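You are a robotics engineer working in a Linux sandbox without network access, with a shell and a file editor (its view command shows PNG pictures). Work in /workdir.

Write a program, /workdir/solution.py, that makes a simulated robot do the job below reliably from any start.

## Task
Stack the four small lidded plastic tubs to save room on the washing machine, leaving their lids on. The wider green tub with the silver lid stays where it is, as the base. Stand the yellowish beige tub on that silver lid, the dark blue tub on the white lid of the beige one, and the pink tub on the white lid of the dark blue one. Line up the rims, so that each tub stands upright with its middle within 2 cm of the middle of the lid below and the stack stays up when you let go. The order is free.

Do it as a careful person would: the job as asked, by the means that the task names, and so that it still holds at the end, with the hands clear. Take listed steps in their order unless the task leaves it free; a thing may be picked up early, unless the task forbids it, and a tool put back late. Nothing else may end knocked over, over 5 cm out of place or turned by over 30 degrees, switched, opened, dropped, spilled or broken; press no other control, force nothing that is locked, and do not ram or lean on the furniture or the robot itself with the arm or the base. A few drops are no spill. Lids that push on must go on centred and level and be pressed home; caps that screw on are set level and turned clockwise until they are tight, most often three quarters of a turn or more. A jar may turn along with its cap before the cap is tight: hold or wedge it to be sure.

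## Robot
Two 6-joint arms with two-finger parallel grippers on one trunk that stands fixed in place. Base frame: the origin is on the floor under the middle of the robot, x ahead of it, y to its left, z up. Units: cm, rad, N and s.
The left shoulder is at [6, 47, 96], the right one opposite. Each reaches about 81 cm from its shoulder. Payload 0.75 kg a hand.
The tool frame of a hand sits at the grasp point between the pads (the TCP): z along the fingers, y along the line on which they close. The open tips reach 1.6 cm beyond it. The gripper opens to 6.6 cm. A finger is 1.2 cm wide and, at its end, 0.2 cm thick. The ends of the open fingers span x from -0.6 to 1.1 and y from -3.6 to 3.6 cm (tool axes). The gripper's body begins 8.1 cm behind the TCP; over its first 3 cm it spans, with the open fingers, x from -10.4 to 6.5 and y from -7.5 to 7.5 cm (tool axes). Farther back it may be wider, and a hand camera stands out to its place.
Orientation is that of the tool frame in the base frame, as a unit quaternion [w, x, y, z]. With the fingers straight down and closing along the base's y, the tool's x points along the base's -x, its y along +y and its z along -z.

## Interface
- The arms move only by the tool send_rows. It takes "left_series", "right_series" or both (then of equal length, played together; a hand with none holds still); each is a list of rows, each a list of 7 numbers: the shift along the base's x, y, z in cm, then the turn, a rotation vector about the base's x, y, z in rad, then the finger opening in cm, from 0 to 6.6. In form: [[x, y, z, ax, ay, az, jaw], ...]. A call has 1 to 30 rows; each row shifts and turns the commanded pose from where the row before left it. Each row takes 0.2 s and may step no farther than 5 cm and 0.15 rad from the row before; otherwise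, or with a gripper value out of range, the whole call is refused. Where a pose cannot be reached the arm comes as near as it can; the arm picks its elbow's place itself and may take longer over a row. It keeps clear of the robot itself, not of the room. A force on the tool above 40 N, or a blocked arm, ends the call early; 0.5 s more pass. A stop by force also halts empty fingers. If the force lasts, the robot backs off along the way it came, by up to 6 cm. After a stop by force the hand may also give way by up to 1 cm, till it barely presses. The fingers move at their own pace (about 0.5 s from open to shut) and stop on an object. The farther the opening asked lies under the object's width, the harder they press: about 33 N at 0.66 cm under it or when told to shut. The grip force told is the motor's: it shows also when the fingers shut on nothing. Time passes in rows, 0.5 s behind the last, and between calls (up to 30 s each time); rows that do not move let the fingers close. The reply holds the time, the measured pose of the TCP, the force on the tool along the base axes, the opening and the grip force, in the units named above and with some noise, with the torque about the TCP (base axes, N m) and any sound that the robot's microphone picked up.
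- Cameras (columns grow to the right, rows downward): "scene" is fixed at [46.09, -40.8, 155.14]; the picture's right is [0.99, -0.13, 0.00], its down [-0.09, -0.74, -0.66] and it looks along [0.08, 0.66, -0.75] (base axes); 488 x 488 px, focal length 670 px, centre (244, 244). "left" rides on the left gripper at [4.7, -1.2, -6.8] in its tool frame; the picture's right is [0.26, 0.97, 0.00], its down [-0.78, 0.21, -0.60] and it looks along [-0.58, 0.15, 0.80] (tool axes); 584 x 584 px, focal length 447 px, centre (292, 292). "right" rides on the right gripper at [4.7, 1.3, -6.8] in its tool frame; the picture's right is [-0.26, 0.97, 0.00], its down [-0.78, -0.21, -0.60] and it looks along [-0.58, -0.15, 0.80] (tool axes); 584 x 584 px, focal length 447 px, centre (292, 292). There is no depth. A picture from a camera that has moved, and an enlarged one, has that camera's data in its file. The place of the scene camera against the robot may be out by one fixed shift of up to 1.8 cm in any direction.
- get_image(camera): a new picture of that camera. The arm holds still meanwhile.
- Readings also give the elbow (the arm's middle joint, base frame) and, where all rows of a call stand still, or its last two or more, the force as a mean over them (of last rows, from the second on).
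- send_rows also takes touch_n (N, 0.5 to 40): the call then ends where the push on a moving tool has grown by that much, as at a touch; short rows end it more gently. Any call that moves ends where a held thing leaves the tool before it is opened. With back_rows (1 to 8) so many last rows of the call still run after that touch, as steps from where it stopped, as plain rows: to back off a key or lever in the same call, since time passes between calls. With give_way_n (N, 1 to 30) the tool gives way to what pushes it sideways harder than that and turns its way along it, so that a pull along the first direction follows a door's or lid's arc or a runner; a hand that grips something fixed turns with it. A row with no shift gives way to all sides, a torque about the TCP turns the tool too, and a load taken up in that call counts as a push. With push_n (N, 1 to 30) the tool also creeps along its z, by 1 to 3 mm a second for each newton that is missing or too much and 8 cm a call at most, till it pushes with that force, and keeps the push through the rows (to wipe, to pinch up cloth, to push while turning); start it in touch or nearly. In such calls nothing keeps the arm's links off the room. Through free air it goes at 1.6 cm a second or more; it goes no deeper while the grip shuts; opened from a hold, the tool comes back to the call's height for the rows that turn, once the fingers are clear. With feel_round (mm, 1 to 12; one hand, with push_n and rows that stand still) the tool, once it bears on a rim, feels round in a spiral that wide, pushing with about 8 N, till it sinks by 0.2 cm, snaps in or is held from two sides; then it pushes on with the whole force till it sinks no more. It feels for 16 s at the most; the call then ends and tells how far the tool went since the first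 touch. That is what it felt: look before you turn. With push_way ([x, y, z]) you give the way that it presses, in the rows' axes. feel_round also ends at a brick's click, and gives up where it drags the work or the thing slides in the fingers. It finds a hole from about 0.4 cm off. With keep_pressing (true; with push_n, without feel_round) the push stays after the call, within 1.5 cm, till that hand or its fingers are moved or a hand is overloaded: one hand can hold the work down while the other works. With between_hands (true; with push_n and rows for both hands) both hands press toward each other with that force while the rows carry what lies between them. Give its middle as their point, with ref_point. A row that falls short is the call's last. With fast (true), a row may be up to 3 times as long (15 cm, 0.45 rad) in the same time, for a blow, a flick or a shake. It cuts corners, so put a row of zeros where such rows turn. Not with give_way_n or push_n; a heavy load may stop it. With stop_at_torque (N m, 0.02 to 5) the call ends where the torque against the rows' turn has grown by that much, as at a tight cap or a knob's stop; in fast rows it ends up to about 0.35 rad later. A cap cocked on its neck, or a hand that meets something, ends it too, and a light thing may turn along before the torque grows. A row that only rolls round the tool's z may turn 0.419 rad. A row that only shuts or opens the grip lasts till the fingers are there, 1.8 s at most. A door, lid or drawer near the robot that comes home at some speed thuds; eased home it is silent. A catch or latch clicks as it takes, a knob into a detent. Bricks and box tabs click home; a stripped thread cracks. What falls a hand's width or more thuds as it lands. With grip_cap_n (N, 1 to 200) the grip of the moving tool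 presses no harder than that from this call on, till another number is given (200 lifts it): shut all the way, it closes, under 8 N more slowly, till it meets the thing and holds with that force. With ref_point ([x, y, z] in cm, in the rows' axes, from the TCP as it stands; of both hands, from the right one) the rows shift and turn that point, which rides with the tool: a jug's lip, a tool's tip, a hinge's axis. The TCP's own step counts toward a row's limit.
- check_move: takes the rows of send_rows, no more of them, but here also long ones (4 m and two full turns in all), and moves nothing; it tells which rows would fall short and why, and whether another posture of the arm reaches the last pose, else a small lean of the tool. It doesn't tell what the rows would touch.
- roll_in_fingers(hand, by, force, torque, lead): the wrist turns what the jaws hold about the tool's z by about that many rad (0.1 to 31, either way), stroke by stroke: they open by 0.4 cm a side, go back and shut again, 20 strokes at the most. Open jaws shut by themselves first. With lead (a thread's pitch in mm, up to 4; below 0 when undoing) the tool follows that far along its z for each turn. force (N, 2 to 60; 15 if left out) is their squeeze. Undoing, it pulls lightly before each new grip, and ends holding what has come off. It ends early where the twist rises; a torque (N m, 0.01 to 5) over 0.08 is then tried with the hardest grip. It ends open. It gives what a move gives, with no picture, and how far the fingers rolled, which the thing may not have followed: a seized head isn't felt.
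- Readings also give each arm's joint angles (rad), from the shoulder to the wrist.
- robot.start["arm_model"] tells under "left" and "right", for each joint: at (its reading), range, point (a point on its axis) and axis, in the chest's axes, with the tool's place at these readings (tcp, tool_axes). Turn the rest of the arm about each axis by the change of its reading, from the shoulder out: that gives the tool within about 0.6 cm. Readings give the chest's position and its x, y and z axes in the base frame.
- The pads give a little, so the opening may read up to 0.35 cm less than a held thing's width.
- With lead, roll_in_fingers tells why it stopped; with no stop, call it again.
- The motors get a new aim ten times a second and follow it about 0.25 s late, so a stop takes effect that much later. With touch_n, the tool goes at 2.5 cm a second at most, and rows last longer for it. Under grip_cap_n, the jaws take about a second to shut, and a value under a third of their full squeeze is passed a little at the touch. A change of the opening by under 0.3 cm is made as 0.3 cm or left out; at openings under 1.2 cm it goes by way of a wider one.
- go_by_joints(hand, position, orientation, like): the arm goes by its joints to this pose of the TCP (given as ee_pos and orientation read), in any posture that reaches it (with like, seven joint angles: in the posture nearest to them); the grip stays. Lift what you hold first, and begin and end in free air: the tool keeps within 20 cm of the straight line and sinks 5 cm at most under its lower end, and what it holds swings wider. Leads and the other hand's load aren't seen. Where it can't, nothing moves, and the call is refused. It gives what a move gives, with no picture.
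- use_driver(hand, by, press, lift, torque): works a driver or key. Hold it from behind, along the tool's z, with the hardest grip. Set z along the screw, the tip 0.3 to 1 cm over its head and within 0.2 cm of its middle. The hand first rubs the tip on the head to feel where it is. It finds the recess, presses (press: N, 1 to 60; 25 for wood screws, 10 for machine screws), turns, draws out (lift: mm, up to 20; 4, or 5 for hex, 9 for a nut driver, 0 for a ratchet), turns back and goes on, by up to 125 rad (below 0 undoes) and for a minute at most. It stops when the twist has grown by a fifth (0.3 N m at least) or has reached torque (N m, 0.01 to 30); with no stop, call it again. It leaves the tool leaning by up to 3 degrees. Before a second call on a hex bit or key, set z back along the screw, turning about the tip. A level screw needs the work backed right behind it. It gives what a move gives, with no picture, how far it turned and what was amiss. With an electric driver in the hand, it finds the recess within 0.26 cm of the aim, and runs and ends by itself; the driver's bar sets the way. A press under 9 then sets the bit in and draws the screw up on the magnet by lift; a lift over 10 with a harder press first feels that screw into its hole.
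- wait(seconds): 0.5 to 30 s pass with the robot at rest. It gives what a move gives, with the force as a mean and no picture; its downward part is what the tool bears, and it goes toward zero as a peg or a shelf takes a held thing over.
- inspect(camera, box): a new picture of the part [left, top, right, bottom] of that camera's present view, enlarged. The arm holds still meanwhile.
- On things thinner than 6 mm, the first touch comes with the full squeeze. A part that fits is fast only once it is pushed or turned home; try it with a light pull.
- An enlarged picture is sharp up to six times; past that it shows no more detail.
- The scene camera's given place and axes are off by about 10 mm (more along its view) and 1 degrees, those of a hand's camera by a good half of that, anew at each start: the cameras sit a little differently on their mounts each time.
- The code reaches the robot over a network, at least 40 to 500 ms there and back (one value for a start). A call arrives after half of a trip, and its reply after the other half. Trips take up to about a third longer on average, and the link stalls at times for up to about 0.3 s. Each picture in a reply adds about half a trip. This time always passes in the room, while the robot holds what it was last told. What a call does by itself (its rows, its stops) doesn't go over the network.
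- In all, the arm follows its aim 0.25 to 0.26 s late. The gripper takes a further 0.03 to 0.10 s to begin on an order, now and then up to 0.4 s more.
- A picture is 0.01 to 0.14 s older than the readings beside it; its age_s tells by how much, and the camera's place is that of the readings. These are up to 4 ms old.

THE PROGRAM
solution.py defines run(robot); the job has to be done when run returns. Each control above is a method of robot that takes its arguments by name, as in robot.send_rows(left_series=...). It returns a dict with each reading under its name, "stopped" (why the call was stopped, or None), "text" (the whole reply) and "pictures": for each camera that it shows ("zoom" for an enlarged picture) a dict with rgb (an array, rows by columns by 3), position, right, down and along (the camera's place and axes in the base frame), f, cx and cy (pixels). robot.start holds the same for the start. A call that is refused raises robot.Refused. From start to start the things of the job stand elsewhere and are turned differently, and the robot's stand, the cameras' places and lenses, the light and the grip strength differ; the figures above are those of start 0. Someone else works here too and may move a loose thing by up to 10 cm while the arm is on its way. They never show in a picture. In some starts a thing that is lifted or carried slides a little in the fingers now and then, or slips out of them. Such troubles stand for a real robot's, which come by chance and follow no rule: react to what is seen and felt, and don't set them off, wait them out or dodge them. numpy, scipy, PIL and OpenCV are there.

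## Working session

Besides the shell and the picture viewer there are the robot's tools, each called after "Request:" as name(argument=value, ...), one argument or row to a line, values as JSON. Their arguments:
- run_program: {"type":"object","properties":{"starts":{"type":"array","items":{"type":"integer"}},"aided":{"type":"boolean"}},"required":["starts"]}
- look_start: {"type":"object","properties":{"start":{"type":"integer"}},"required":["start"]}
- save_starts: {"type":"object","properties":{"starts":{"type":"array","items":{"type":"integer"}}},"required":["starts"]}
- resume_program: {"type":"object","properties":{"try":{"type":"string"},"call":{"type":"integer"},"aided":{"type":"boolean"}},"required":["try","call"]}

Start 0 reads:
t: 0.0
left_ee_pos: [30.82, 17.49, 108.64]
left_orientation: [-0.003, 0.0, 1.0, 0.005]
left_force: [0.6, 0.2, 0.0]
left_ft_torque: [0.03, 0.01, 0.0]
left_width: 6.61
left_gripper_force: 0.0
left_joint angles: [0.871, 0.103, 0.0, 1.354, 0.0, 1.696, 0.871]
left_elbow: [11.8, 40.1, 125.21]
right_ee_pos: [31.65, -15.9, 105.1]
right_orientation: [-0.003, -0.001, 1.0, -0.005]
right_force: [-0.8, 0.1, -0.3]
right_ft_torque: [0.01, -0.05, -0.01]
right_width: 6.61
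right_gripper_force: 0.0
right_joint angles: [0.881, 0.157, 0.0, 1.4, 0.0, 1.597, 0.88]
right_elbow: [12.7, -38.8, 124.7]
chest position: [-0.01, 0.01, 95.99]
chest axes: [[1.0, 0.0, 0.0], [0.0, 1.0, 0.0], [0.0, 0.0, 1.0]]
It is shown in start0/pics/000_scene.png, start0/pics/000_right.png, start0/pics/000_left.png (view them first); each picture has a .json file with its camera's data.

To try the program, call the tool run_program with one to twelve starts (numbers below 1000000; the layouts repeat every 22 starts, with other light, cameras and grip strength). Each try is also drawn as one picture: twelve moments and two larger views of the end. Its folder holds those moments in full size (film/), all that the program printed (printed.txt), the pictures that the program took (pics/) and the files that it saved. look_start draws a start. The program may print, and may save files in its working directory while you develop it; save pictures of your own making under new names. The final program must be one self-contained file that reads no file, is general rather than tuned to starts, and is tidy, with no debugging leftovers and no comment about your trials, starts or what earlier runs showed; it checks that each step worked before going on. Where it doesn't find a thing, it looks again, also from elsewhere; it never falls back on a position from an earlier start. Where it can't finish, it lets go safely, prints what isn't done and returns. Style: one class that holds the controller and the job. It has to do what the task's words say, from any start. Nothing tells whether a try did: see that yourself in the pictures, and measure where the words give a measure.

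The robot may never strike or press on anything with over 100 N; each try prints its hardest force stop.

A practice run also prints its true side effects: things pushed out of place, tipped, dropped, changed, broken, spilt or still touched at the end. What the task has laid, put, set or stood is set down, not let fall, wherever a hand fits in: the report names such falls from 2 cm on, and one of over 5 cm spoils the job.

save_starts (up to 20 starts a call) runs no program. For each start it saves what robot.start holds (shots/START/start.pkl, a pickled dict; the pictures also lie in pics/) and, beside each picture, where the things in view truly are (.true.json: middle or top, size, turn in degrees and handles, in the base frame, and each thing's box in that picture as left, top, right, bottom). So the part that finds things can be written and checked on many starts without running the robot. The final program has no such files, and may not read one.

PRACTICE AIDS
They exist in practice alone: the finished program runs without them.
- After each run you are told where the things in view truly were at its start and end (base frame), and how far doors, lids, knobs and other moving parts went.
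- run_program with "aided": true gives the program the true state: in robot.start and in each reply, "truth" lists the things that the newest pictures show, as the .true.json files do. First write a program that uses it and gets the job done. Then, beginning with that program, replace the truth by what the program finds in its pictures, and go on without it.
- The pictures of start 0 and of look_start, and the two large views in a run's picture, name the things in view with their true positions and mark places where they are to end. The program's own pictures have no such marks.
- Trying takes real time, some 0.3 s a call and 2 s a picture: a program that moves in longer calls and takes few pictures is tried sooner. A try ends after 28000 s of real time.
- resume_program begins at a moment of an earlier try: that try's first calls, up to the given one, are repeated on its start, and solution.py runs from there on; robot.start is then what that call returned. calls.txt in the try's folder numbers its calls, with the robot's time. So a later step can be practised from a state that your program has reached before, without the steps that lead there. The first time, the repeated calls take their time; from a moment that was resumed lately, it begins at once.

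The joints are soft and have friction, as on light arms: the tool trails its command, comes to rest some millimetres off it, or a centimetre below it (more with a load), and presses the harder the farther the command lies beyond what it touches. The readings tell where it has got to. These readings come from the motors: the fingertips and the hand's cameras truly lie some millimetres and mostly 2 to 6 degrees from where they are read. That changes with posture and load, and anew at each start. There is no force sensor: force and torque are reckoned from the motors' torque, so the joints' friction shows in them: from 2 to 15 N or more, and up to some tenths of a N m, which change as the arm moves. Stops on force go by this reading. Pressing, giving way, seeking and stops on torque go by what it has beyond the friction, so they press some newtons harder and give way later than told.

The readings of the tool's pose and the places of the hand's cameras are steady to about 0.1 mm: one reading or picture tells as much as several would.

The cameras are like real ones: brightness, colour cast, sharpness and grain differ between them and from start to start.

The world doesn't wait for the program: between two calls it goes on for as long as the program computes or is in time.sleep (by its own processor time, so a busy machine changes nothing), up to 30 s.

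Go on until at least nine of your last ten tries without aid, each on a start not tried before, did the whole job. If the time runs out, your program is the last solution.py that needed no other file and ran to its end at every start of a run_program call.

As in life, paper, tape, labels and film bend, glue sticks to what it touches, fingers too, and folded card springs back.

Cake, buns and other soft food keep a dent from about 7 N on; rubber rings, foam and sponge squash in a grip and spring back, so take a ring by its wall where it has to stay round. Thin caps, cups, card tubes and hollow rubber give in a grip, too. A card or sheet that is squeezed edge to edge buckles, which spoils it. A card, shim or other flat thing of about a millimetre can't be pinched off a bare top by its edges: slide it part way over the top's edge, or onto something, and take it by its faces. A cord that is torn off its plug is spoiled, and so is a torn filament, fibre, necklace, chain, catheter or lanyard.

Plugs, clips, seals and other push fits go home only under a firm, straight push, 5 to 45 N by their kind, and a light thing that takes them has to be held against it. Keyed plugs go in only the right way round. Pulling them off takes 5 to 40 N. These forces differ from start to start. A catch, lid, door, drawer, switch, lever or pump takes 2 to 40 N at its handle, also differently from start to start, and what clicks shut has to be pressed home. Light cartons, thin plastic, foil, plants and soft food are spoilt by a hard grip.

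```bash
cd /workdir; ls -laR . | head -50; for f in start0/pics/*.json; do echo $f; cat $f; echo; done; nproc; free -g; python3 -c "import numpy, scipy, cv2, PIL; print(numpy.__version__, scipy.__version__, cv2.__version__, PIL.__version__)"; python3 --version
```

```text
.:
total 16
drwxr-xr-x  4 agent agent 4096 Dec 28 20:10 .
drwxr-xr-x 22 root  root  4096 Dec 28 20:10 ..
drwxr-xr-x  2 agent agent 4096 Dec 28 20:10 pics
drwxr-xr-x  3 agent agent 4096 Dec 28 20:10 start0

./pics:
total 8
drwxr-xr-x 2 agent agent 4096 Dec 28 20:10 .
drwxr-xr-x 4 agent agent 4096 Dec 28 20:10 ..

./start0:
total 12
drwxr-xr-x 3 agent agent 4096 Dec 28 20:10 .
drwxr-xr-x 4 agent agent 4096 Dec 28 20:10 ..
drwxr-xr-x 2 agent agent 4096 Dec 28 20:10 pics

./start0/pics:
total 1344
drwxr-xr-x 2 agent agent   4096 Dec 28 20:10 .
drwxr-xr-x 3 agent agent   4096 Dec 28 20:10 ..
-rw-r--r-- 1 agent agent    196 Jan  1  1970 000_left.json
-rw-r--r-- 1 agent agent 432179 Jan  1  1970 000_left.png
-rw-r--r-- 1 agent agent    199 Jan  1  1970 000_right.json
-rw-r--r-- 1 agent agent 553275 Jan  1  1970 000_right.png
-rw-r--r-- 1 agent agent    192 Jan  1  1970 000_scene.json
-rw-r--r-- 1 agent agent 361864 Jan  1  1970 000_scene.png
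start0/pics/000_left.json
{"position": [26.15, 16.15, 115.47], "right": [-0.2566, 0.9665, 0.0113], "down": [0.7804, 0.2003, 0.5923], "along": [0.5702, 0.1608, -0.8056], "f": 446.7, "cx": 292.0, "cy": 292.0, "age_s": 0.041}
start0/pics/000_right.json
{"position": [27.02, -14.74, 111.96], "right": [0.2536, 0.9673, -0.0116], "down": [0.7811, -0.1977, 0.5923], "along": [0.5706, -0.1593, -0.8056], "f": 446.7, "cx": 292.0, "cy": 292.0, "age_s": 0.027}
start0/pics/000_scene.json
{"position": [46.09, -40.8, 155.14], "right": [0.992, -0.1259, 0.0], "down": [-0.0945, -0.745, -0.6603], "along": [0.0831, 0.6551, -0.751], "f": 670.4, "cx": 244.0, "cy": 244.0, "age_s": 0.04}
2
               total        used        free      shared  buff/cache   available
Mem:               3           0           3           0           0           3
Swap:              0           0           0
2.3.5 1.16.1 4.12.0 12.3.0
Python 3.13.15
```

View /workdir/start0/pics/000_scene.png

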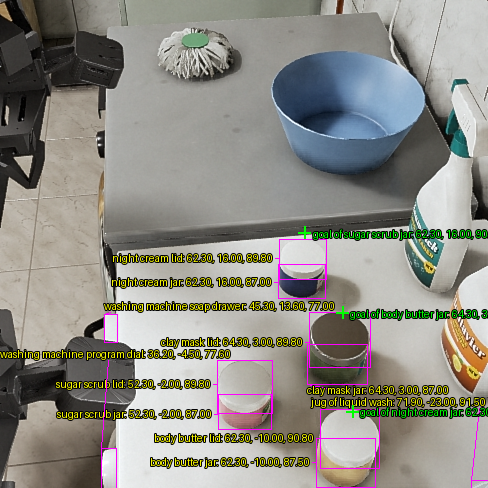

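View /workdir/start0/pics/000_right.png

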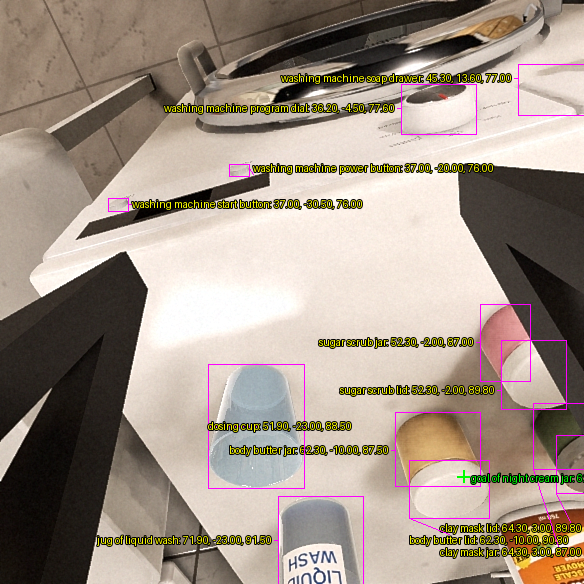

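View /workdir/start0/pics/000_left.png

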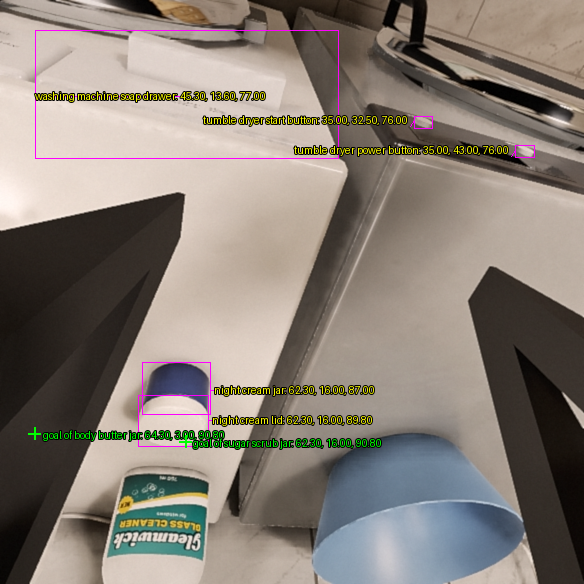

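Request:
save_starts(
  starts=[0,1,2,3,4,5,6,7,8,9,10,11,12,13,14,15,16,17,18,19],
)

```text
shots/0: start.pkl, pics/000_scene.true.json, pics/000_right.true.json, pics/000_left.true.json
shots/1: start.pkl, pics/000_scene.true.json, pics/000_right.true.json, pics/000_left.true.json
shots/2: start.pkl, pics/000_scene.true.json, pics/000_right.true.json, pics/000_left.true.json
shots/3: start.pkl, pics/000_scene.true.json, pics/000_right.true.json, pics/000_left.true.json
shots/4: start.pkl, pics/000_scene.true.json, pics/000_right.true.json, pics/000_left.true.json
shots/5: start.pkl, pics/000_scene.true.json, pics/000_right.true.json, pics/000_left.true.json
shots/6: start.pkl, pics/000_scene.true.json, pics/000_right.true.json, pics/000_left.true.json
shots/7: start.pkl, pics/000_scene.true.json, pics/000_right.true.json, pics/000_left.true.json
shots/8: start.pkl, pics/000_scene.true.json, pics/000_right.true.json, pics/000_left.true.json
shots/9: start.pkl, pics/000_scene.true.json, pics/000_right.true.json, pics/000_left.true.json
shots/10: start.pkl, pics/000_scene.true.json, pics/000_right.true.json, pics/000_left.true.json
shots/11: start.pkl, pics/000_scene.true.json, pics/000_right.true.json, pics/000_left.true.json
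shots/12: start.pkl, pics/000_scene.true.json, pics/000_right.true.json, pics/000_left.true.json
shots/13: start.pkl, pics/000_scene.true.json, pics/000_right.true.json, pics/000_left.true.json
shots/14: start.pkl, pics/000_scene.true.json, pics/000_right.true.json, pics/000_left.true.json
shots/15: start.pkl, pics/000_scene.true.json, pics/000_right.true.json, pics/000_left.true.json
shots/16: start.pkl, pics/000_scene.true.json, pics/000_right.true.json, pics/000_left.true.json
shots/17: start.pkl, pics/000_scene.true.json, pics/000_right.true.json, pics/000_left.true.json
shots/18: start.pkl, pics/000_scene.true.json, pics/000_right.true.json, pics/000_left.true.json
shots/19: start.pkl, pics/000_scene.true.json, pics/000_right.true.json, pics/000_left.true.json
```

```bash
cd /workdir; ls shots/0 shots/0/pics; cat shots/0/pics/000_scene.true.json; echo; python3 -c "
import pickle
s=pickle.load(open('shots/0/start.pkl','rb'))
for k,v in s.items():
    if k=='pictures':
        for c,p in v.items(): print(c,{a:(b if a!='rgb' else b.shape) for a,b in p.items()})
    else: print(k,':',v)
"
```

```text
shots/0:
pics
start.pkl

shots/0/pics:
000_left.json
000_left.png
000_left.true.json
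000_right.json
000_right.png
000_right.true.json
000_scene.json
000_scene.png
000_scene.true.json
{"time_s": 0.0, "things": [{"name": "body butter jar", "centre": [62.3, -10.0, 87.5], "size": [6.0, 6.0, 5.0], "yaw": 90.0, "tilt": 0, "foot_top_z": [85.0, 90.0], "box": [316, 438, 375, 487]}, {"name": "clay mask lid", "centre": [64.3, 3.0, 89.8], "size": [7.1, 7.1, 1.4], "yaw": 90.0, "tilt": 0, "foot_top_z": [89.1, 90.5], "box": [309, 312, 370, 367]}, {"name": "night cream jar", "centre": [62.3, 16.0, 87.0], "size": [6.0, 6.0, 4.0], "yaw": 90.0, "tilt": 0, "foot_top_z": [85.0, 89.0], "box": [278, 264, 325, 298]}, {"name": "body butter lid", "centre": [62.3, -10.0, 90.8], "size": [6.1, 6.1, 1.4], "yaw": 90.0, "tilt": 0, "foot_top_z": [90.1, 91.5], "box": [320, 409, 379, 468]}, {"name": "sugar scrub jar", "centre": [52.3, -2.0, 87.0], "size": [6.0, 6.0, 4.0], "yaw": 90.0, "tilt": 0, "foot_top_z": [85.0, 89.0], "box": [218, 394, 271, 429]}, {"name": "night cream lid", "centre": [62.3, 16.0, 89.8], "size": [6.1, 6.1, 1.4], "yaw": 90.0, "tilt": 0, "foot_top_z": [89.1, 90.5], "box": [279, 239, 326, 279]}, {"name": "dosing cup", "centre": [51.9, -23.0, 88.5], "size": [6.6, 6.3, 7.0], "yaw": 90.0, "tilt": 0, "foot_top_z": [85.0, 92.0]}, {"name": "sugar scrub lid", "centre": [52.3, -2.0, 89.8], "size": [6.1, 6.1, 1.4], "yaw": 90.0, "tilt": 0, "foot_top_z": [89.1, 90.5], "box": [217, 360, 272, 413]}, {"name": "washing machine program dial", "centre": [36.2, -4.5, 77.6], "handles": [[36.0, -4.5, 77.6]], "moves": "turns", "axis": [1.0, 0.0, 0.0], "pivot": [37.2, -4.5, 77.6], "now": -0.0, "shut_open": [0.0, 315.0], "box": [101, 448, 116, 488]}, {"name": "washing machine power button", "centre": [37.0, -20.0, 76.0], "handles": [[36.8, -20.0, 76.0]], "moves": "slides", "axis": [1.0, 0.0,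 0.0], "now": -0.0, "shut_open": [0.0, 0.2]}, {"name": "washing machine start button", "centre": [37.0, -30.5, 76.0], "handles": [[36.8, -30.5, 76.0]], "moves": "slides", "axis": [1.0, 0.0, 0.0], "now": -0.0, "shut_open": [0.0, 0.2]}, {"name": "washing machine soap drawer", "centre": [45.3, 13.6, 77.0], "handles": [[34.8, 14.0, 75.1]], "moves": "slides", "axis": [-1.0, 0.0, 0.0], "now": 0.0, "shut_open": [0.0, 20.0], "box": [104, 314, 117, 342]}, {"name": "tumble dryer start button", "centre": [35.0, 32.5, 76.0], "handles": [[34.8, 32.5, 76.0]], "moves": "slides", "axis": [1.0, 0.0, 0.0], "now": -0.0, "shut_open": [0.0, 0.2]}, {"name": "tumble dryer power button", "centre": [35.0, 43.0, 76.0], "handles": [[34.8, 43.0, 76.0]], "moves": "slides", "axis": [1.0, 0.0, 0.0], "now": -0.0, "shut_open": [0.0, 0.2]}, {"name": "clay mask jar", "centre": [64.3, 3.0, 87.0], "size": [7.0, 7.0, 4.0], "yaw": 90.0, "tilt": 0, "foot_top_z": [85.0, 89.0], "box": [307, 344, 367, 384]}, {"name": "jug of liquid wash", "centre": [71.9, -23.0, 91.5], "size": [8.0, 7.6, 13.0], "yaw": -90.0, "tilt": 0, "foot_top_z": [85.0, 98.0], "box": [471, 480, 488, 488]}]}
stopped : None
text : t: 0.0
left_ee_pos: [30.82, 17.49, 108.64]
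left_orientation: [-0.003, 0.0, 1.0, 0.005]
left_force: [0.6, 0.2, 0.0]
left_ft_torque: [0.03, 0.01, 0.0]
left_width: 6.61
left_gripper_force: 0.0
left_joint angles: [0.871, 0.103, 0.0, 1.354, 0.0, 1.696, 0.871]
left_elbow: [11.8, 40.1, 125.21]
right_ee_pos: [31.65, -15.9, 105.1]
right_orientation: [-0.003, -0.001, 1.0, -0.005]
right_force: [-0.8, 0.1, -0.3]
right_ft_torque: [0.01, -0.05, -0.01]
right_width: 6.61
right_gripper_force: 0.0
right_joint angles: [0.881, 0.157, 0.0, 1.4, 0.0, 1.597, 0.88]
right_elbow: [12.7, -38.8, 124.7]
chest position: [-0.01, 0.01, 95.99]
chest axes: [[1.0, 0.0, 0.0], [0.0, 1.0, 0.0], [0.0, 0.0, 1.0]]
t : 0.0
left_ee_pos : [30.82, 17.49, 108.64]
left_orientation : [-0.003, 0.0, 1.0, 0.005]
left_force : [0.6, 0.2, 0.0]
left_ft_torque : [0.03, 0.01, 0.0]
left_width : 6.61
left_gripper_force : 0.0
left_joint angles : [0.871, 0.103, 0.0, 1.354, 0.0, 1.696, 0.871]
left_elbow : [11.8, 40.1, 125.21]
right_ee_pos : [31.65, -15.9, 105.1]
right_orientation : [-0.003, -0.001, 1.0, -0.005]
right_force : [-0.8, 0.1, -0.3]
right_ft_torque : [0.01, -0.05, -0.01]
right_width : 6.61
right_gripper_force : 0.0
right_joint angles : [0.881, 0.157, 0.0, 1.4, 0.0, 1.597, 0.88]
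right_elbow : [12.7, -38.8, 124.7]
chest position : [-0.01, 0.01, 95.99]
chest axes : [[1.0, 0.0, 0.0], [0.0, 1.0, 0.0], [0.0, 0.0, 1.0]]
scene {'position': array([ 46.09, -40.8 , 155.14]), 'right': array([ 0.992 , -0.1259,  0.    ]), 'down': array([-0.0945, -0.745 , -0.6603]), 'along': array([ 0.0831,  0.6551, -0.751 ]), 'f': 670.4, 'cx': 244.0, 'cy': 244.0, 'age_s': 0.04, 'rgb': (488, 488, 3)}
right {'position': array([ 27.02, -14.74, 111.96]), 'right': array([ 0.2536,  0.9673, -0.0116]), 'down': array([ 0.7811, -0.1977,  0.5923]), 'along': array([ 0.5706, -0.1593, -0.8056]), 'f': 446.7, 'cx': 292.0, 'cy': 292.0, 'age_s': 0.027, 'rgb': (584, 584, 3)}
left {'position': array([ 26.15,  16.15, 115.47]), 'right': array([-0.2566,  0.9665,  0.0113]), 'down': array([0.7804, 0.2003, 0.5923]), 'along': array([ 0.5702,  0.1608, -0.8056]), 'f': 446.7, 'cx': 292.0, 'cy': 292.0, 'age_s': 0.041, 'rgb': (584, 584, 3)}
arm_model : {'left': {'at': [0.87162, 0.10367, 0.0, 1.35455, -0.00017, 1.69611, 0.87057], 'range': [[-3.05433, 3.05433], [-1.81514, 1.22173], [0.0, 0.0], [0.03491, 3.10669], [-3.05433, 3.05433], [-1.8326, 2.19911], [-3.05433, 3.05433]], 'point': [[6.0, 47.0, -4.8], [6.0, 47.0, 0.0], [6.0, 47.0, 0.0], [11.81, 40.09, 29.22], [24.6, 24.88, 31.47], [30.99, 17.27, 32.59], [30.91, 17.38, 22.12]], 'axis': [[0.0, 0.0, -1.0], [0.7654, 0.6435, 0.0], [0.0, 0.0, 0.0], [0.7654, 0.6435, 0.0], [-0.6395, 0.7606, -0.1124], [0.7654, 0.6435, 0.0001], [0.008, -0.0098, 0.9999]], 'slides': [False, False, False, False, False, False, False], 'tcp': [30.84, 17.47, 12.62], 'tool_axes': [[-1.0, 0.0003, 0.0073], [0.0003, 1.0, 0.0098], [-0.0073, 0.0098, -0.9999]]}, 'right': {'at': [0.88104, 0.15725, 0.0, 1.40045, 0.0, 1.59663, 0.87895], 'range': [[-3.05433, 3.05433], [-1.81514, 1.22173], [0.0, 0.0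], [0.03491, 3.10669], [-3.05433, 3.05433], [-1.8326, 2.19911], [-3.05433, 3.05433]], 'point': [[6.0, -47.0, -4.81], [6.0, -47.0, 0.0], [6.0, -47.0, 0.0], [12.73, -38.84, 28.7], [25.46, -23.41, 28.96], [31.82, -15.7, 29.09], [31.73, -15.8, 18.62]], 'axis': [[0.0, 0.0, 1.0], [-0.7714, 0.6363, 0.0], [0.0, 0.0, 0.0], [-0.7714, 0.6363, 0.0], [0.6363, 0.7714, 0.0131], [-0.7714, 0.6363, 0.0], [-0.0081, -0.0098, -0.9999]], 'slides': [False, False, False, False, False, False, False], 'tcp': [31.66, -15.9, 9.12], 'tool_axes': [[-1.0, -0.0013, 0.0073], [-0.0014, 1.0, -0.0098], [-0.0073, -0.0098, -0.9999]]}}
```

Request:
save_starts(
  starts=[20,21,22,23,24,25,26,27,28,29,30,31,32,33,34,35,36,37,38,39],
)

```text
shots/20: start.pkl, pics/000_scene.true.json, pics/000_right.true.json, pics/000_left.true.json
shots/21: start.pkl, pics/000_scene.true.json, pics/000_right.true.json, pics/000_left.true.json
shots/22: start.pkl, pics/000_scene.true.json, pics/000_right.true.json, pics/000_left.true.json
shots/23: start.pkl, pics/000_scene.true.json, pics/000_right.true.json, pics/000_left.true.json
shots/24: start.pkl, pics/000_scene.true.json, pics/000_right.true.json, pics/000_left.true.json
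shots/25: start.pkl, pics/000_scene.true.json, pics/000_right.true.json, pics/000_left.true.json
shots/26: start.pkl, pics/000_scene.true.json, pics/000_right.true.json, pics/000_left.true.json
shots/27: start.pkl, pics/000_scene.true.json, pics/000_right.true.json, pics/000_left.true.json
shots/28: start.pkl, pics/000_scene.true.json, pics/000_right.true.json, pics/000_left.true.json
shots/29: start.pkl, pics/000_scene.true.json, pics/000_right.true.json, pics/000_left.true.json
shots/30: start.pkl, pics/000_scene.true.json, pics/000_right.true.json, pics/000_left.true.json
shots/31: start.pkl, pics/000_scene.true.json, pics/000_right.true.json, pics/000_left.true.json
shots/32: start.pkl, pics/000_scene.true.json, pics/000_right.true.json, pics/000_left.true.json
shots/33: start.pkl, pics/000_scene.true.json, pics/000_right.true.json, pics/000_left.true.json
shots/34: start.pkl, pics/000_scene.true.json, pics/000_right.true.json, pics/000_left.true.json
shots/35: start.pkl, pics/000_scene.true.json, pics/000_right.true.json, pics/000_left.true.json
shots/36: start.pkl, pics/000_scene.true.json, pics/000_right.true.json, pics/000_left.true.json
shots/37: start.pkl, pics/000_scene.true.json, pics/000_right.true.json, pics/000_left.true.json
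shots/38: start.pkl, pics/000_scene.true.json, pics/000_right.true.json, pics/000_left.true.json
shots/39: start.pkl, pics/000_scene.true.json, pics/000_right.true.json, pics/000_left.true.json
```

```bash
cd /workdir; mkdir -p dev; cat > dev/common.py <<'EOF'
import pickle, json, numpy as np, glob
def load(s):
    st=pickle.load(open(f'/workdir/shots/{s}/start.pkl','rb'))
    T={}
    for c in ('scene','left','right'):
        for t in json.load(open(f'/workdir/shots/{s}/pics/000_{c}.true.json'))['things']:
            T.setdefault(t['name'],t)
    return st,T
EOF
python3 - <<'EOF'
import sys; sys.path.insert(0,'dev')
from common import *
from PIL import Image, ImageDraw
names=set()
for s in range(40):
    st,T=load(s)
    names|=set(T)
    def f(n):
        t=T.get(n)
        return '%5.1f %5.1f %4.1f'%(t['centre'][0],t['centre'][1],t['foot_top_z'][1]) if t else '   none   '
    print(s,'|',f('clay mask lid'),'|',f('body butter lid'),'|',f('night cream lid'),'|',f('sugar scrub lid'),'|',f('dosing cup'),'|',f('jug of liquid wash'),'|',st['pictures']['scene']['position'],st['pictures']['scene']['f'], st['chest position'][2])
print(names)
for k in range(2):
    im=Image.new('RGB',(488*4,488*3))
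    for i in range(12):
        s=k*12+i
        st,T=load(s)
        p=Image.fromarray(st['pictures']['scene']['rgb']); ImageDraw.Draw(p).text((5,5),str(s),fill=(255,0,0))
        im.paste(p,(488*(i%4),488*(i//4)))
    im.save(f'dev/sheet{k}.png')
for s in range(0,40,5):
    st,T=load(s)
    print([(n,T[n]['size']) for n in T if 'jar' in n or 'lid' in n], st['left_ee_pos'], st['right_ee_pos'])
EOF
```

```text
0 |  64.3   3.0 90.5 |  62.3 -10.0 91.5 |  62.3  16.0 90.5 |  52.3  -2.0 90.5 |  51.9 -23.0 92.0 |  71.9 -23.0 98.0 | [ 46.09 -40.8  155.14] 670.4 95.99
1 |  57.0  -3.9 90.5 |  55.0 -16.9 91.5 |  55.0   9.1 90.5 |  45.0  -8.9 90.5 |  44.6 -29.9 92.0 |    none    | [  7.8  -79.85 166.2 ] 444.8 95.97
2 |  52.8   8.0 90.5 |  50.8  -5.0 91.5 |  50.8  21.0 90.5 |  40.8   3.0 90.5 |    none    |    none    | [ -1.08 -82.84 155.  ] 559.9 95.99
3 |  57.0  -1.1 90.5 |  55.0 -14.1 91.5 |  55.0  11.9 90.5 |  45.0  -6.1 90.5 |  44.6 -27.1 92.0 |  64.6 -27.1 98.0 | [ 46.22 -48.61 149.22] 645.5 96.0
4 |  57.0  -0.5 90.5 |  55.0 -13.5 91.5 |  55.0  12.5 90.5 |  45.0  -5.5 90.5 |  44.6 -26.5 92.0 |  64.6 -26.5 98.0 | [ 44.06 -39.55 156.58] 656.5 96.02
5 |  57.0   6.8 90.5 |  55.0  -6.2 91.5 |  55.0  19.8 90.5 |  45.0   1.8 90.5 |  44.6 -19.2 92.0 |    none    | [ 54.44  42.34 164.85] 666.9 96.0
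6 |  65.5  -7.0 90.5 |  63.5 -20.0 91.5 |  63.5   6.0 90.5 |  53.5 -12.0 90.5 |    none    |    none    | [ 21.94 -86.95 168.21] 670.4 96.02
7 |  63.1  13.0 90.5 |  61.1   0.0 91.5 |  61.1  26.0 90.5 |  51.1   8.0 90.5 |  50.7 -13.0 92.0 |    none    | [ 36.81 -38.04 151.6 ] 670.4 96.0
8 |  57.0   7.3 90.5 |  55.0  -5.7 91.5 |  55.0  20.3 90.5 |  45.0   2.3 90.5 |    none    |    none    | [ 57.55  58.81 145.73] 646.6 96.0
9 |  57.0   7.2 90.5 |  55.0  -5.8 91.5 |  55.0  20.2 90.5 |  45.0   2.2 90.5 |  44.6 -18.8 92.0 |  64.6 -18.8 98.0 | [ 53.3   56.39 143.61] 606.6 96.01
10 |  57.3   3.0 90.5 |  55.3 -10.0 91.5 |  55.3  16.0 90.5 |  45.3  -2.0 90.5 |  44.9 -23.0 92.0 |  64.9 -23.0 98.0 | [ 70.29 -28.92 155.47] 596.1 96.02
11 |  62.1  -7.0 90.5 |  60.1 -20.0 91.5 |  60.1   6.0 90.5 |  50.1 -12.0 90.5 |  49.7 -33.0 92.0 |    none    | [ 26.57 -58.33 143.36] 670.4 96.0
12 |  57.0  -1.6 90.5 |  55.0 -14.6 91.5 |  55.0  11.4 90.5 |  45.0  -6.6 90.5 |  44.6 -27.6 92.0 |  64.6 -27.6 98.0 | [ 56.62  36.5  154.17] 630.4 95.99
13 |  57.0   8.5 90.5 |  55.0  -4.5 91.5 |  55.0  21.5 90.5 |  45.0   3.5 90.5 |    none    |    none    | [ 12.22 -77.81 164.56] 452.7 96.01
14 |  52.1   3.0 90.5 |  50.1 -10.0 91.5 |  50.1  16.0 90.5 |  40.1  -2.0 90.5 |  39.7 -23.0 92.0 |    none    | [  79.17 -121.04  172.56] 670.4 95.99
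15 |  62.0  -0.7 90.5 |  60.0 -13.7 91.5 |  60.0  12.3 90.5 |  50.0  -5.7 90.5 |    none    |    none    | [ 48.4   42.83 156.75] 644.8 96.0
16 |  52.9   8.0 90.5 |  50.9  -5.0 91.5 |  50.9  21.0 90.5 |  40.9   3.0 90.5 |  40.5 -18.0 92.0 |    none    | [  1.95 -83.09 156.46] 567.4 96.01
17 |  57.0   8.9 90.5 |  55.0  -4.1 91.5 |  55.0  21.9 90.5 |  45.0   3.9 90.5 |  44.6 -17.1 92.0 |  64.6 -17.1 98.0 | [ 10.74  66.87 176.39] 670.4 96.0
18 |  64.9   3.0 90.5 |  62.9 -10.0 91.5 |  62.9  16.0 90.5 |  52.9  -2.0 90.5 |    none    |    none    | [ 75.55 -91.53 158.8 ] 495.9 95.99
19 |  61.6   3.0 90.5 |  59.6 -10.0 91.5 |  59.6  16.0 90.5 |  49.6  -2.0 90.5 |  49.2 -23.0 92.0 |  69.2 -23.0 98.0 | [ 54.77  55.68 141.71] 619.5 96.0
20 |  64.5   3.0 90.5 |  62.5 -10.0 91.5 |  62.5  16.0 90.5 |  52.5  -2.0 90.5 |    none    |    none    | [ 56.12 -90.06 165.15] 528.1 96.01
21 |  64.5   3.0 90.5 |  62.5 -10.0 91.5 |  62.5  16.0 90.5 |  52.5  -2.0 90.5 |  52.1 -23.0 92.0 |  72.1 -23.0 98.0 | [ 68.06  36.36 159.05] 606.2 96.01
22 |  64.3   3.0 90.5 |  62.3 -10.0 91.5 |  62.3  16.0 90.5 |  52.3  -2.0 90.5 |    none    |    none    | [ 41.41 -77.33 177.67] 670.4 95.98
23 |  57.0  -3.9 90.5 |  55.0 -16.9 91.5 |  55.0   9.1 90.5 |  45.0  -8.9 90.5 |  44.6 -29.9 92.0 |  64.6 -29.9 98.0 | [ 56.01  45.08 145.97] 627.3 95.99
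24 |  52.8   8.0 90.5 |  50.8  -5.0 91.5 |  50.8  21.0 90.5 |  40.8   3.0 90.5 |    none    |    none    | [ 25.16 -77.58 171.39] 670.4 95.99
25 |  57.0  -1.1 90.5 |  55.0 -14.1 91.5 |  55.0  11.9 90.5 |  45.0  -6.1 90.5 |  44.6 -27.1 92.0 |    none    | [ 11.9  -77.54 169.05] 670.4 96.0
26 |  57.0  -0.5 90.5 |  55.0 -13.5 91.5 |  55.0  12.5 90.5 |  45.0  -5.5 90.5 |    none    |    none    | [ 53.01  29.1  170.08] 454.8 95.99
27 |  57.0   6.8 90.5 |  55.0  -6.2 91.5 |  55.0  19.8 90.5 |  45.0   1.8 90.5 |    none    |    none    | [ 54.39  39.8  167.43] 670.4 96.01
28 |  65.5  -7.0 90.5 |  63.5 -20.0 91.5 |  63.5   6.0 90.5 |  53.5 -12.0 90.5 |    none    |    none    | [ 43.95  30.78 164.74] 490.2 95.99
29 |  63.1  13.0 90.5 |  61.1   0.0 91.5 |  61.1  26.0 90.5 |  51.1   8.0 90.5 |    none    |    none    | [ 69.24  38.18 173.16] 670.4 96.0
30 |  57.0   7.3 90.5 |  55.0  -5.7 91.5 |  55.0  20.3 90.5 |  45.0   2.3 90.5 |  44.6 -18.7 92.0 |  64.6 -18.7 98.0 | [ 60.99  83.57 164.76] 670.4 96.02
31 |  57.0   7.2 90.5 |  55.0  -5.8 91.5 |  55.0  20.2 90.5 |  45.0   2.2 90.5 |  44.6 -18.8 92.0 |  64.6 -18.8 98.0 | [ 68.05 -26.02 155.87] 575.9 96.01
32 |  57.3   3.0 90.5 |  55.3 -10.0 91.5 |  55.3  16.0 90.5 |  45.3  -2.0 90.5 |    none    |    none    | [  9.89 -91.12 154.25] 542.8 95.99
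33 |  62.1  -7.0 90.5 |  60.1 -20.0 91.5 |  60.1   6.0 90.5 |  50.1 -12.0 90.5 |    none    |    none    | [ 34.91 -87.95 169.55] 670.4 96.0
34 |  57.0  -1.6 90.5 |  55.0 -14.6 91.5 |  55.0  11.4 90.5 |  45.0  -6.6 90.5 |    none    |    none    | [ 58.06 -78.4  174.96] 670.4 96.02
35 |  57.0   8.5 90.5 |  55.0  -4.5 91.5 |  55.0  21.5 90.5 |  45.0   3.5 90.5 |  44.6 -17.5 92.0 |    none    | [  5.15 -77.12 161.78] 497.8 96.0
36 |  52.1   3.0 90.5 |  50.1 -10.0 91.5 |  50.1  16.0 90.5 |  40.1  -2.0 90.5 |    none    |    none    | [ 44.61 -95.7  158.07] 670.4 95.98
37 |  62.0  -0.7 90.5 |  60.0 -13.7 91.5 |  60.0  12.3 90.5 |  50.0  -5.7 90.5 |    none    |    none    | [ 56.65 -91.52 165.18] 551.7 96.0
38 |  52.9   8.0 90.5 |  50.9  -5.0 91.5 |  50.9  21.0 90.5 |  40.9   3.0 90.5 |  40.5 -18.0 92.0 |    none    | [ 13.54 -83.92 162.5 ] 485.8 96.01
39 |  57.0   8.9 90.5 |  55.0  -4.1 91.5 |  55.0  21.9 90.5 |  45.0   3.9 90.5 |  44.6 -17.1 92.0 |    none    | [ 64.65  56.31 145.91] 630.2 95.99
{'tap spout', 'dosing cup', 'sugar scrub jar', 'washing machine program dial', 'body butter lid', 'washing machine start button', 'clay mask jar', 'sugar scrub lid', 'glass cleaner spray trigger', 'washing machine power button', 'tumble dryer power button', 'clay mask lid', 'night cream lid', 'hand-wash bowl', 'limescale remover spray trigger', 'tumble dryer start button', 'night cream jar', 'jug of liquid wash', 'glass cleaner spray', 'body butter jar', 'washing machine soap drawer'}
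[('body butter jar', [6.0, 6.0, 5.0]), ('clay mask lid', [7.1, 7.1, 1.4]), ('night cream jar', [6.0, 6.0, 4.0]), ('body butter lid', [6.1, 6.1, 1.4]), ('sugar scrub jar', [6.0, 6.0, 4.0]), ('night cream lid', [6.1, 6.1, 1.4]), ('sugar scrub lid', [6.1, 6.1, 1.4]), ('clay mask jar', [7.0, 7.0, 4.0])] [30.82, 17.49, 108.64] [31.65, -15.9, 105.1]
[('body butter jar', [6.0, 6.0, 5.0]), ('clay mask lid', [7.1, 7.1, 1.4]), ('night cream jar', [6.0, 6.0, 4.0]), ('body butter lid', [6.1, 6.1, 1.4]), ('sugar scrub jar', [6.0, 6.0, 4.0]), ('night cream lid', [6.1, 6.1, 1.4]), ('sugar scrub lid', [6.1, 6.1, 1.4]), ('clay mask jar', [7.0, 7.0, 4.0])] [32.38, 14.41, 105.15] [35.3, -68.7, 106.08]
[('body butter jar', [6.0, 6.0, 5.0]), ('clay mask lid', [7.1, 7.1, 1.4]), ('night cream jar', [6.0, 6.0, 4.0]), ('body butter lid', [6.1, 6.1, 1.4]), ('sugar scrub jar', [6.0, 6.0, 4.0]), ('night cream lid', [6.1, 6.1, 1.4]), ('sugar scrub lid', [6.1, 6.1, 1.4]), ('clay mask jar', [7.0, 7.0, 4.0])] [36.27, 20.83, 105.09] [31.73, -15.72, 105.13]
[('body butter jar', [6.0, 6.0, 5.0]), ('clay mask lid', [7.1, 7.1, 1.4]), ('night cream jar', [6.0, 6.0, 4.0]), ('body butter lid', [6.1, 6.1, 1.4]), ('sugar scrub jar', [6.0, 6.0, 4.0]), ('night cream lid', [6.1, 6.1, 1.4]), ('sugar scrub lid', [6.1, 6.1, 1.4]), ('clay mask jar', [7.0, 7.0, 4.0])] [26.4, 11.98, 108.92] [32.0, -72.43, 103.85]
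[('body butter jar', [6.0, 6.0, 5.0]), ('clay mask lid', [7.1, 7.1, 1.4]), ('night cream jar', [6.0, 6.0, 4.0]), ('body butter lid', [6.1, 6.1, 1.4]), ('sugar scrub jar', [6.0, 6.0, 4.0]), ('night cream lid', [6.1, 6.1, 1.4]), ('sugar scrub lid', [6.1, 6.1, 1.4]), ('clay mask jar', [7.0, 7.0, 4.0])] [31.9, 15.4, 105.13] [33.7, -70.93, 109.41]
[('body butter jar', [6.0, 6.0, 5.0]), ('clay mask lid', [7.1, 7.1, 1.4]), ('night cream jar', [6.0, 6.0, 4.0]), ('body butter lid', [6.1, 6.1, 1.4]), ('sugar scrub jar', [6.0, 6.0, 4.0]), ('night cream lid', [6.1, 6.1, 1.4]), ('sugar scrub lid', [6.1, 6.1, 1.4]), ('clay mask jar', [7.0, 7.0, 4.0])] [33.82, 10.47, 105.06] [31.76, -72.68, 103.92]
[('body butter jar', [6.0, 6.0, 5.0]), ('clay mask lid', [7.1, 7.1, 1.4]), ('night cream jar', [6.0, 6.0, 4.0]), ('body butter lid', [6.1, 6.1, 1.4]), ('sugar scrub jar', [6.0, 6.0, 4.0]), ('night cream lid', [6.1, 6.1, 1.4]), ('sugar scrub lid', [6.1, 6.1, 1.4]), ('clay mask jar', [7.0, 7.0, 4.0])] [31.95, 15.31, 105.13] [33.42, -11.65, 105.0]
[('body butter jar', [6.0, 6.0, 5.0]), ('clay mask lid', [7.1, 7.1, 1.4]), ('night cream jar', [6.0, 6.0, 4.0]), ('body butter lid', [6.1, 6.1, 1.4]), ('sugar scrub jar', [6.0, 6.0, 4.0]), ('night cream lid', [6.1, 6.1, 1.4]), ('sugar scrub lid', [6.1, 6.1, 1.4]), ('clay mask jar', [7.0, 7.0, 4.0])] [35.24, 22.48, 105.19] [35.93, -67.66, 104.11]
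```

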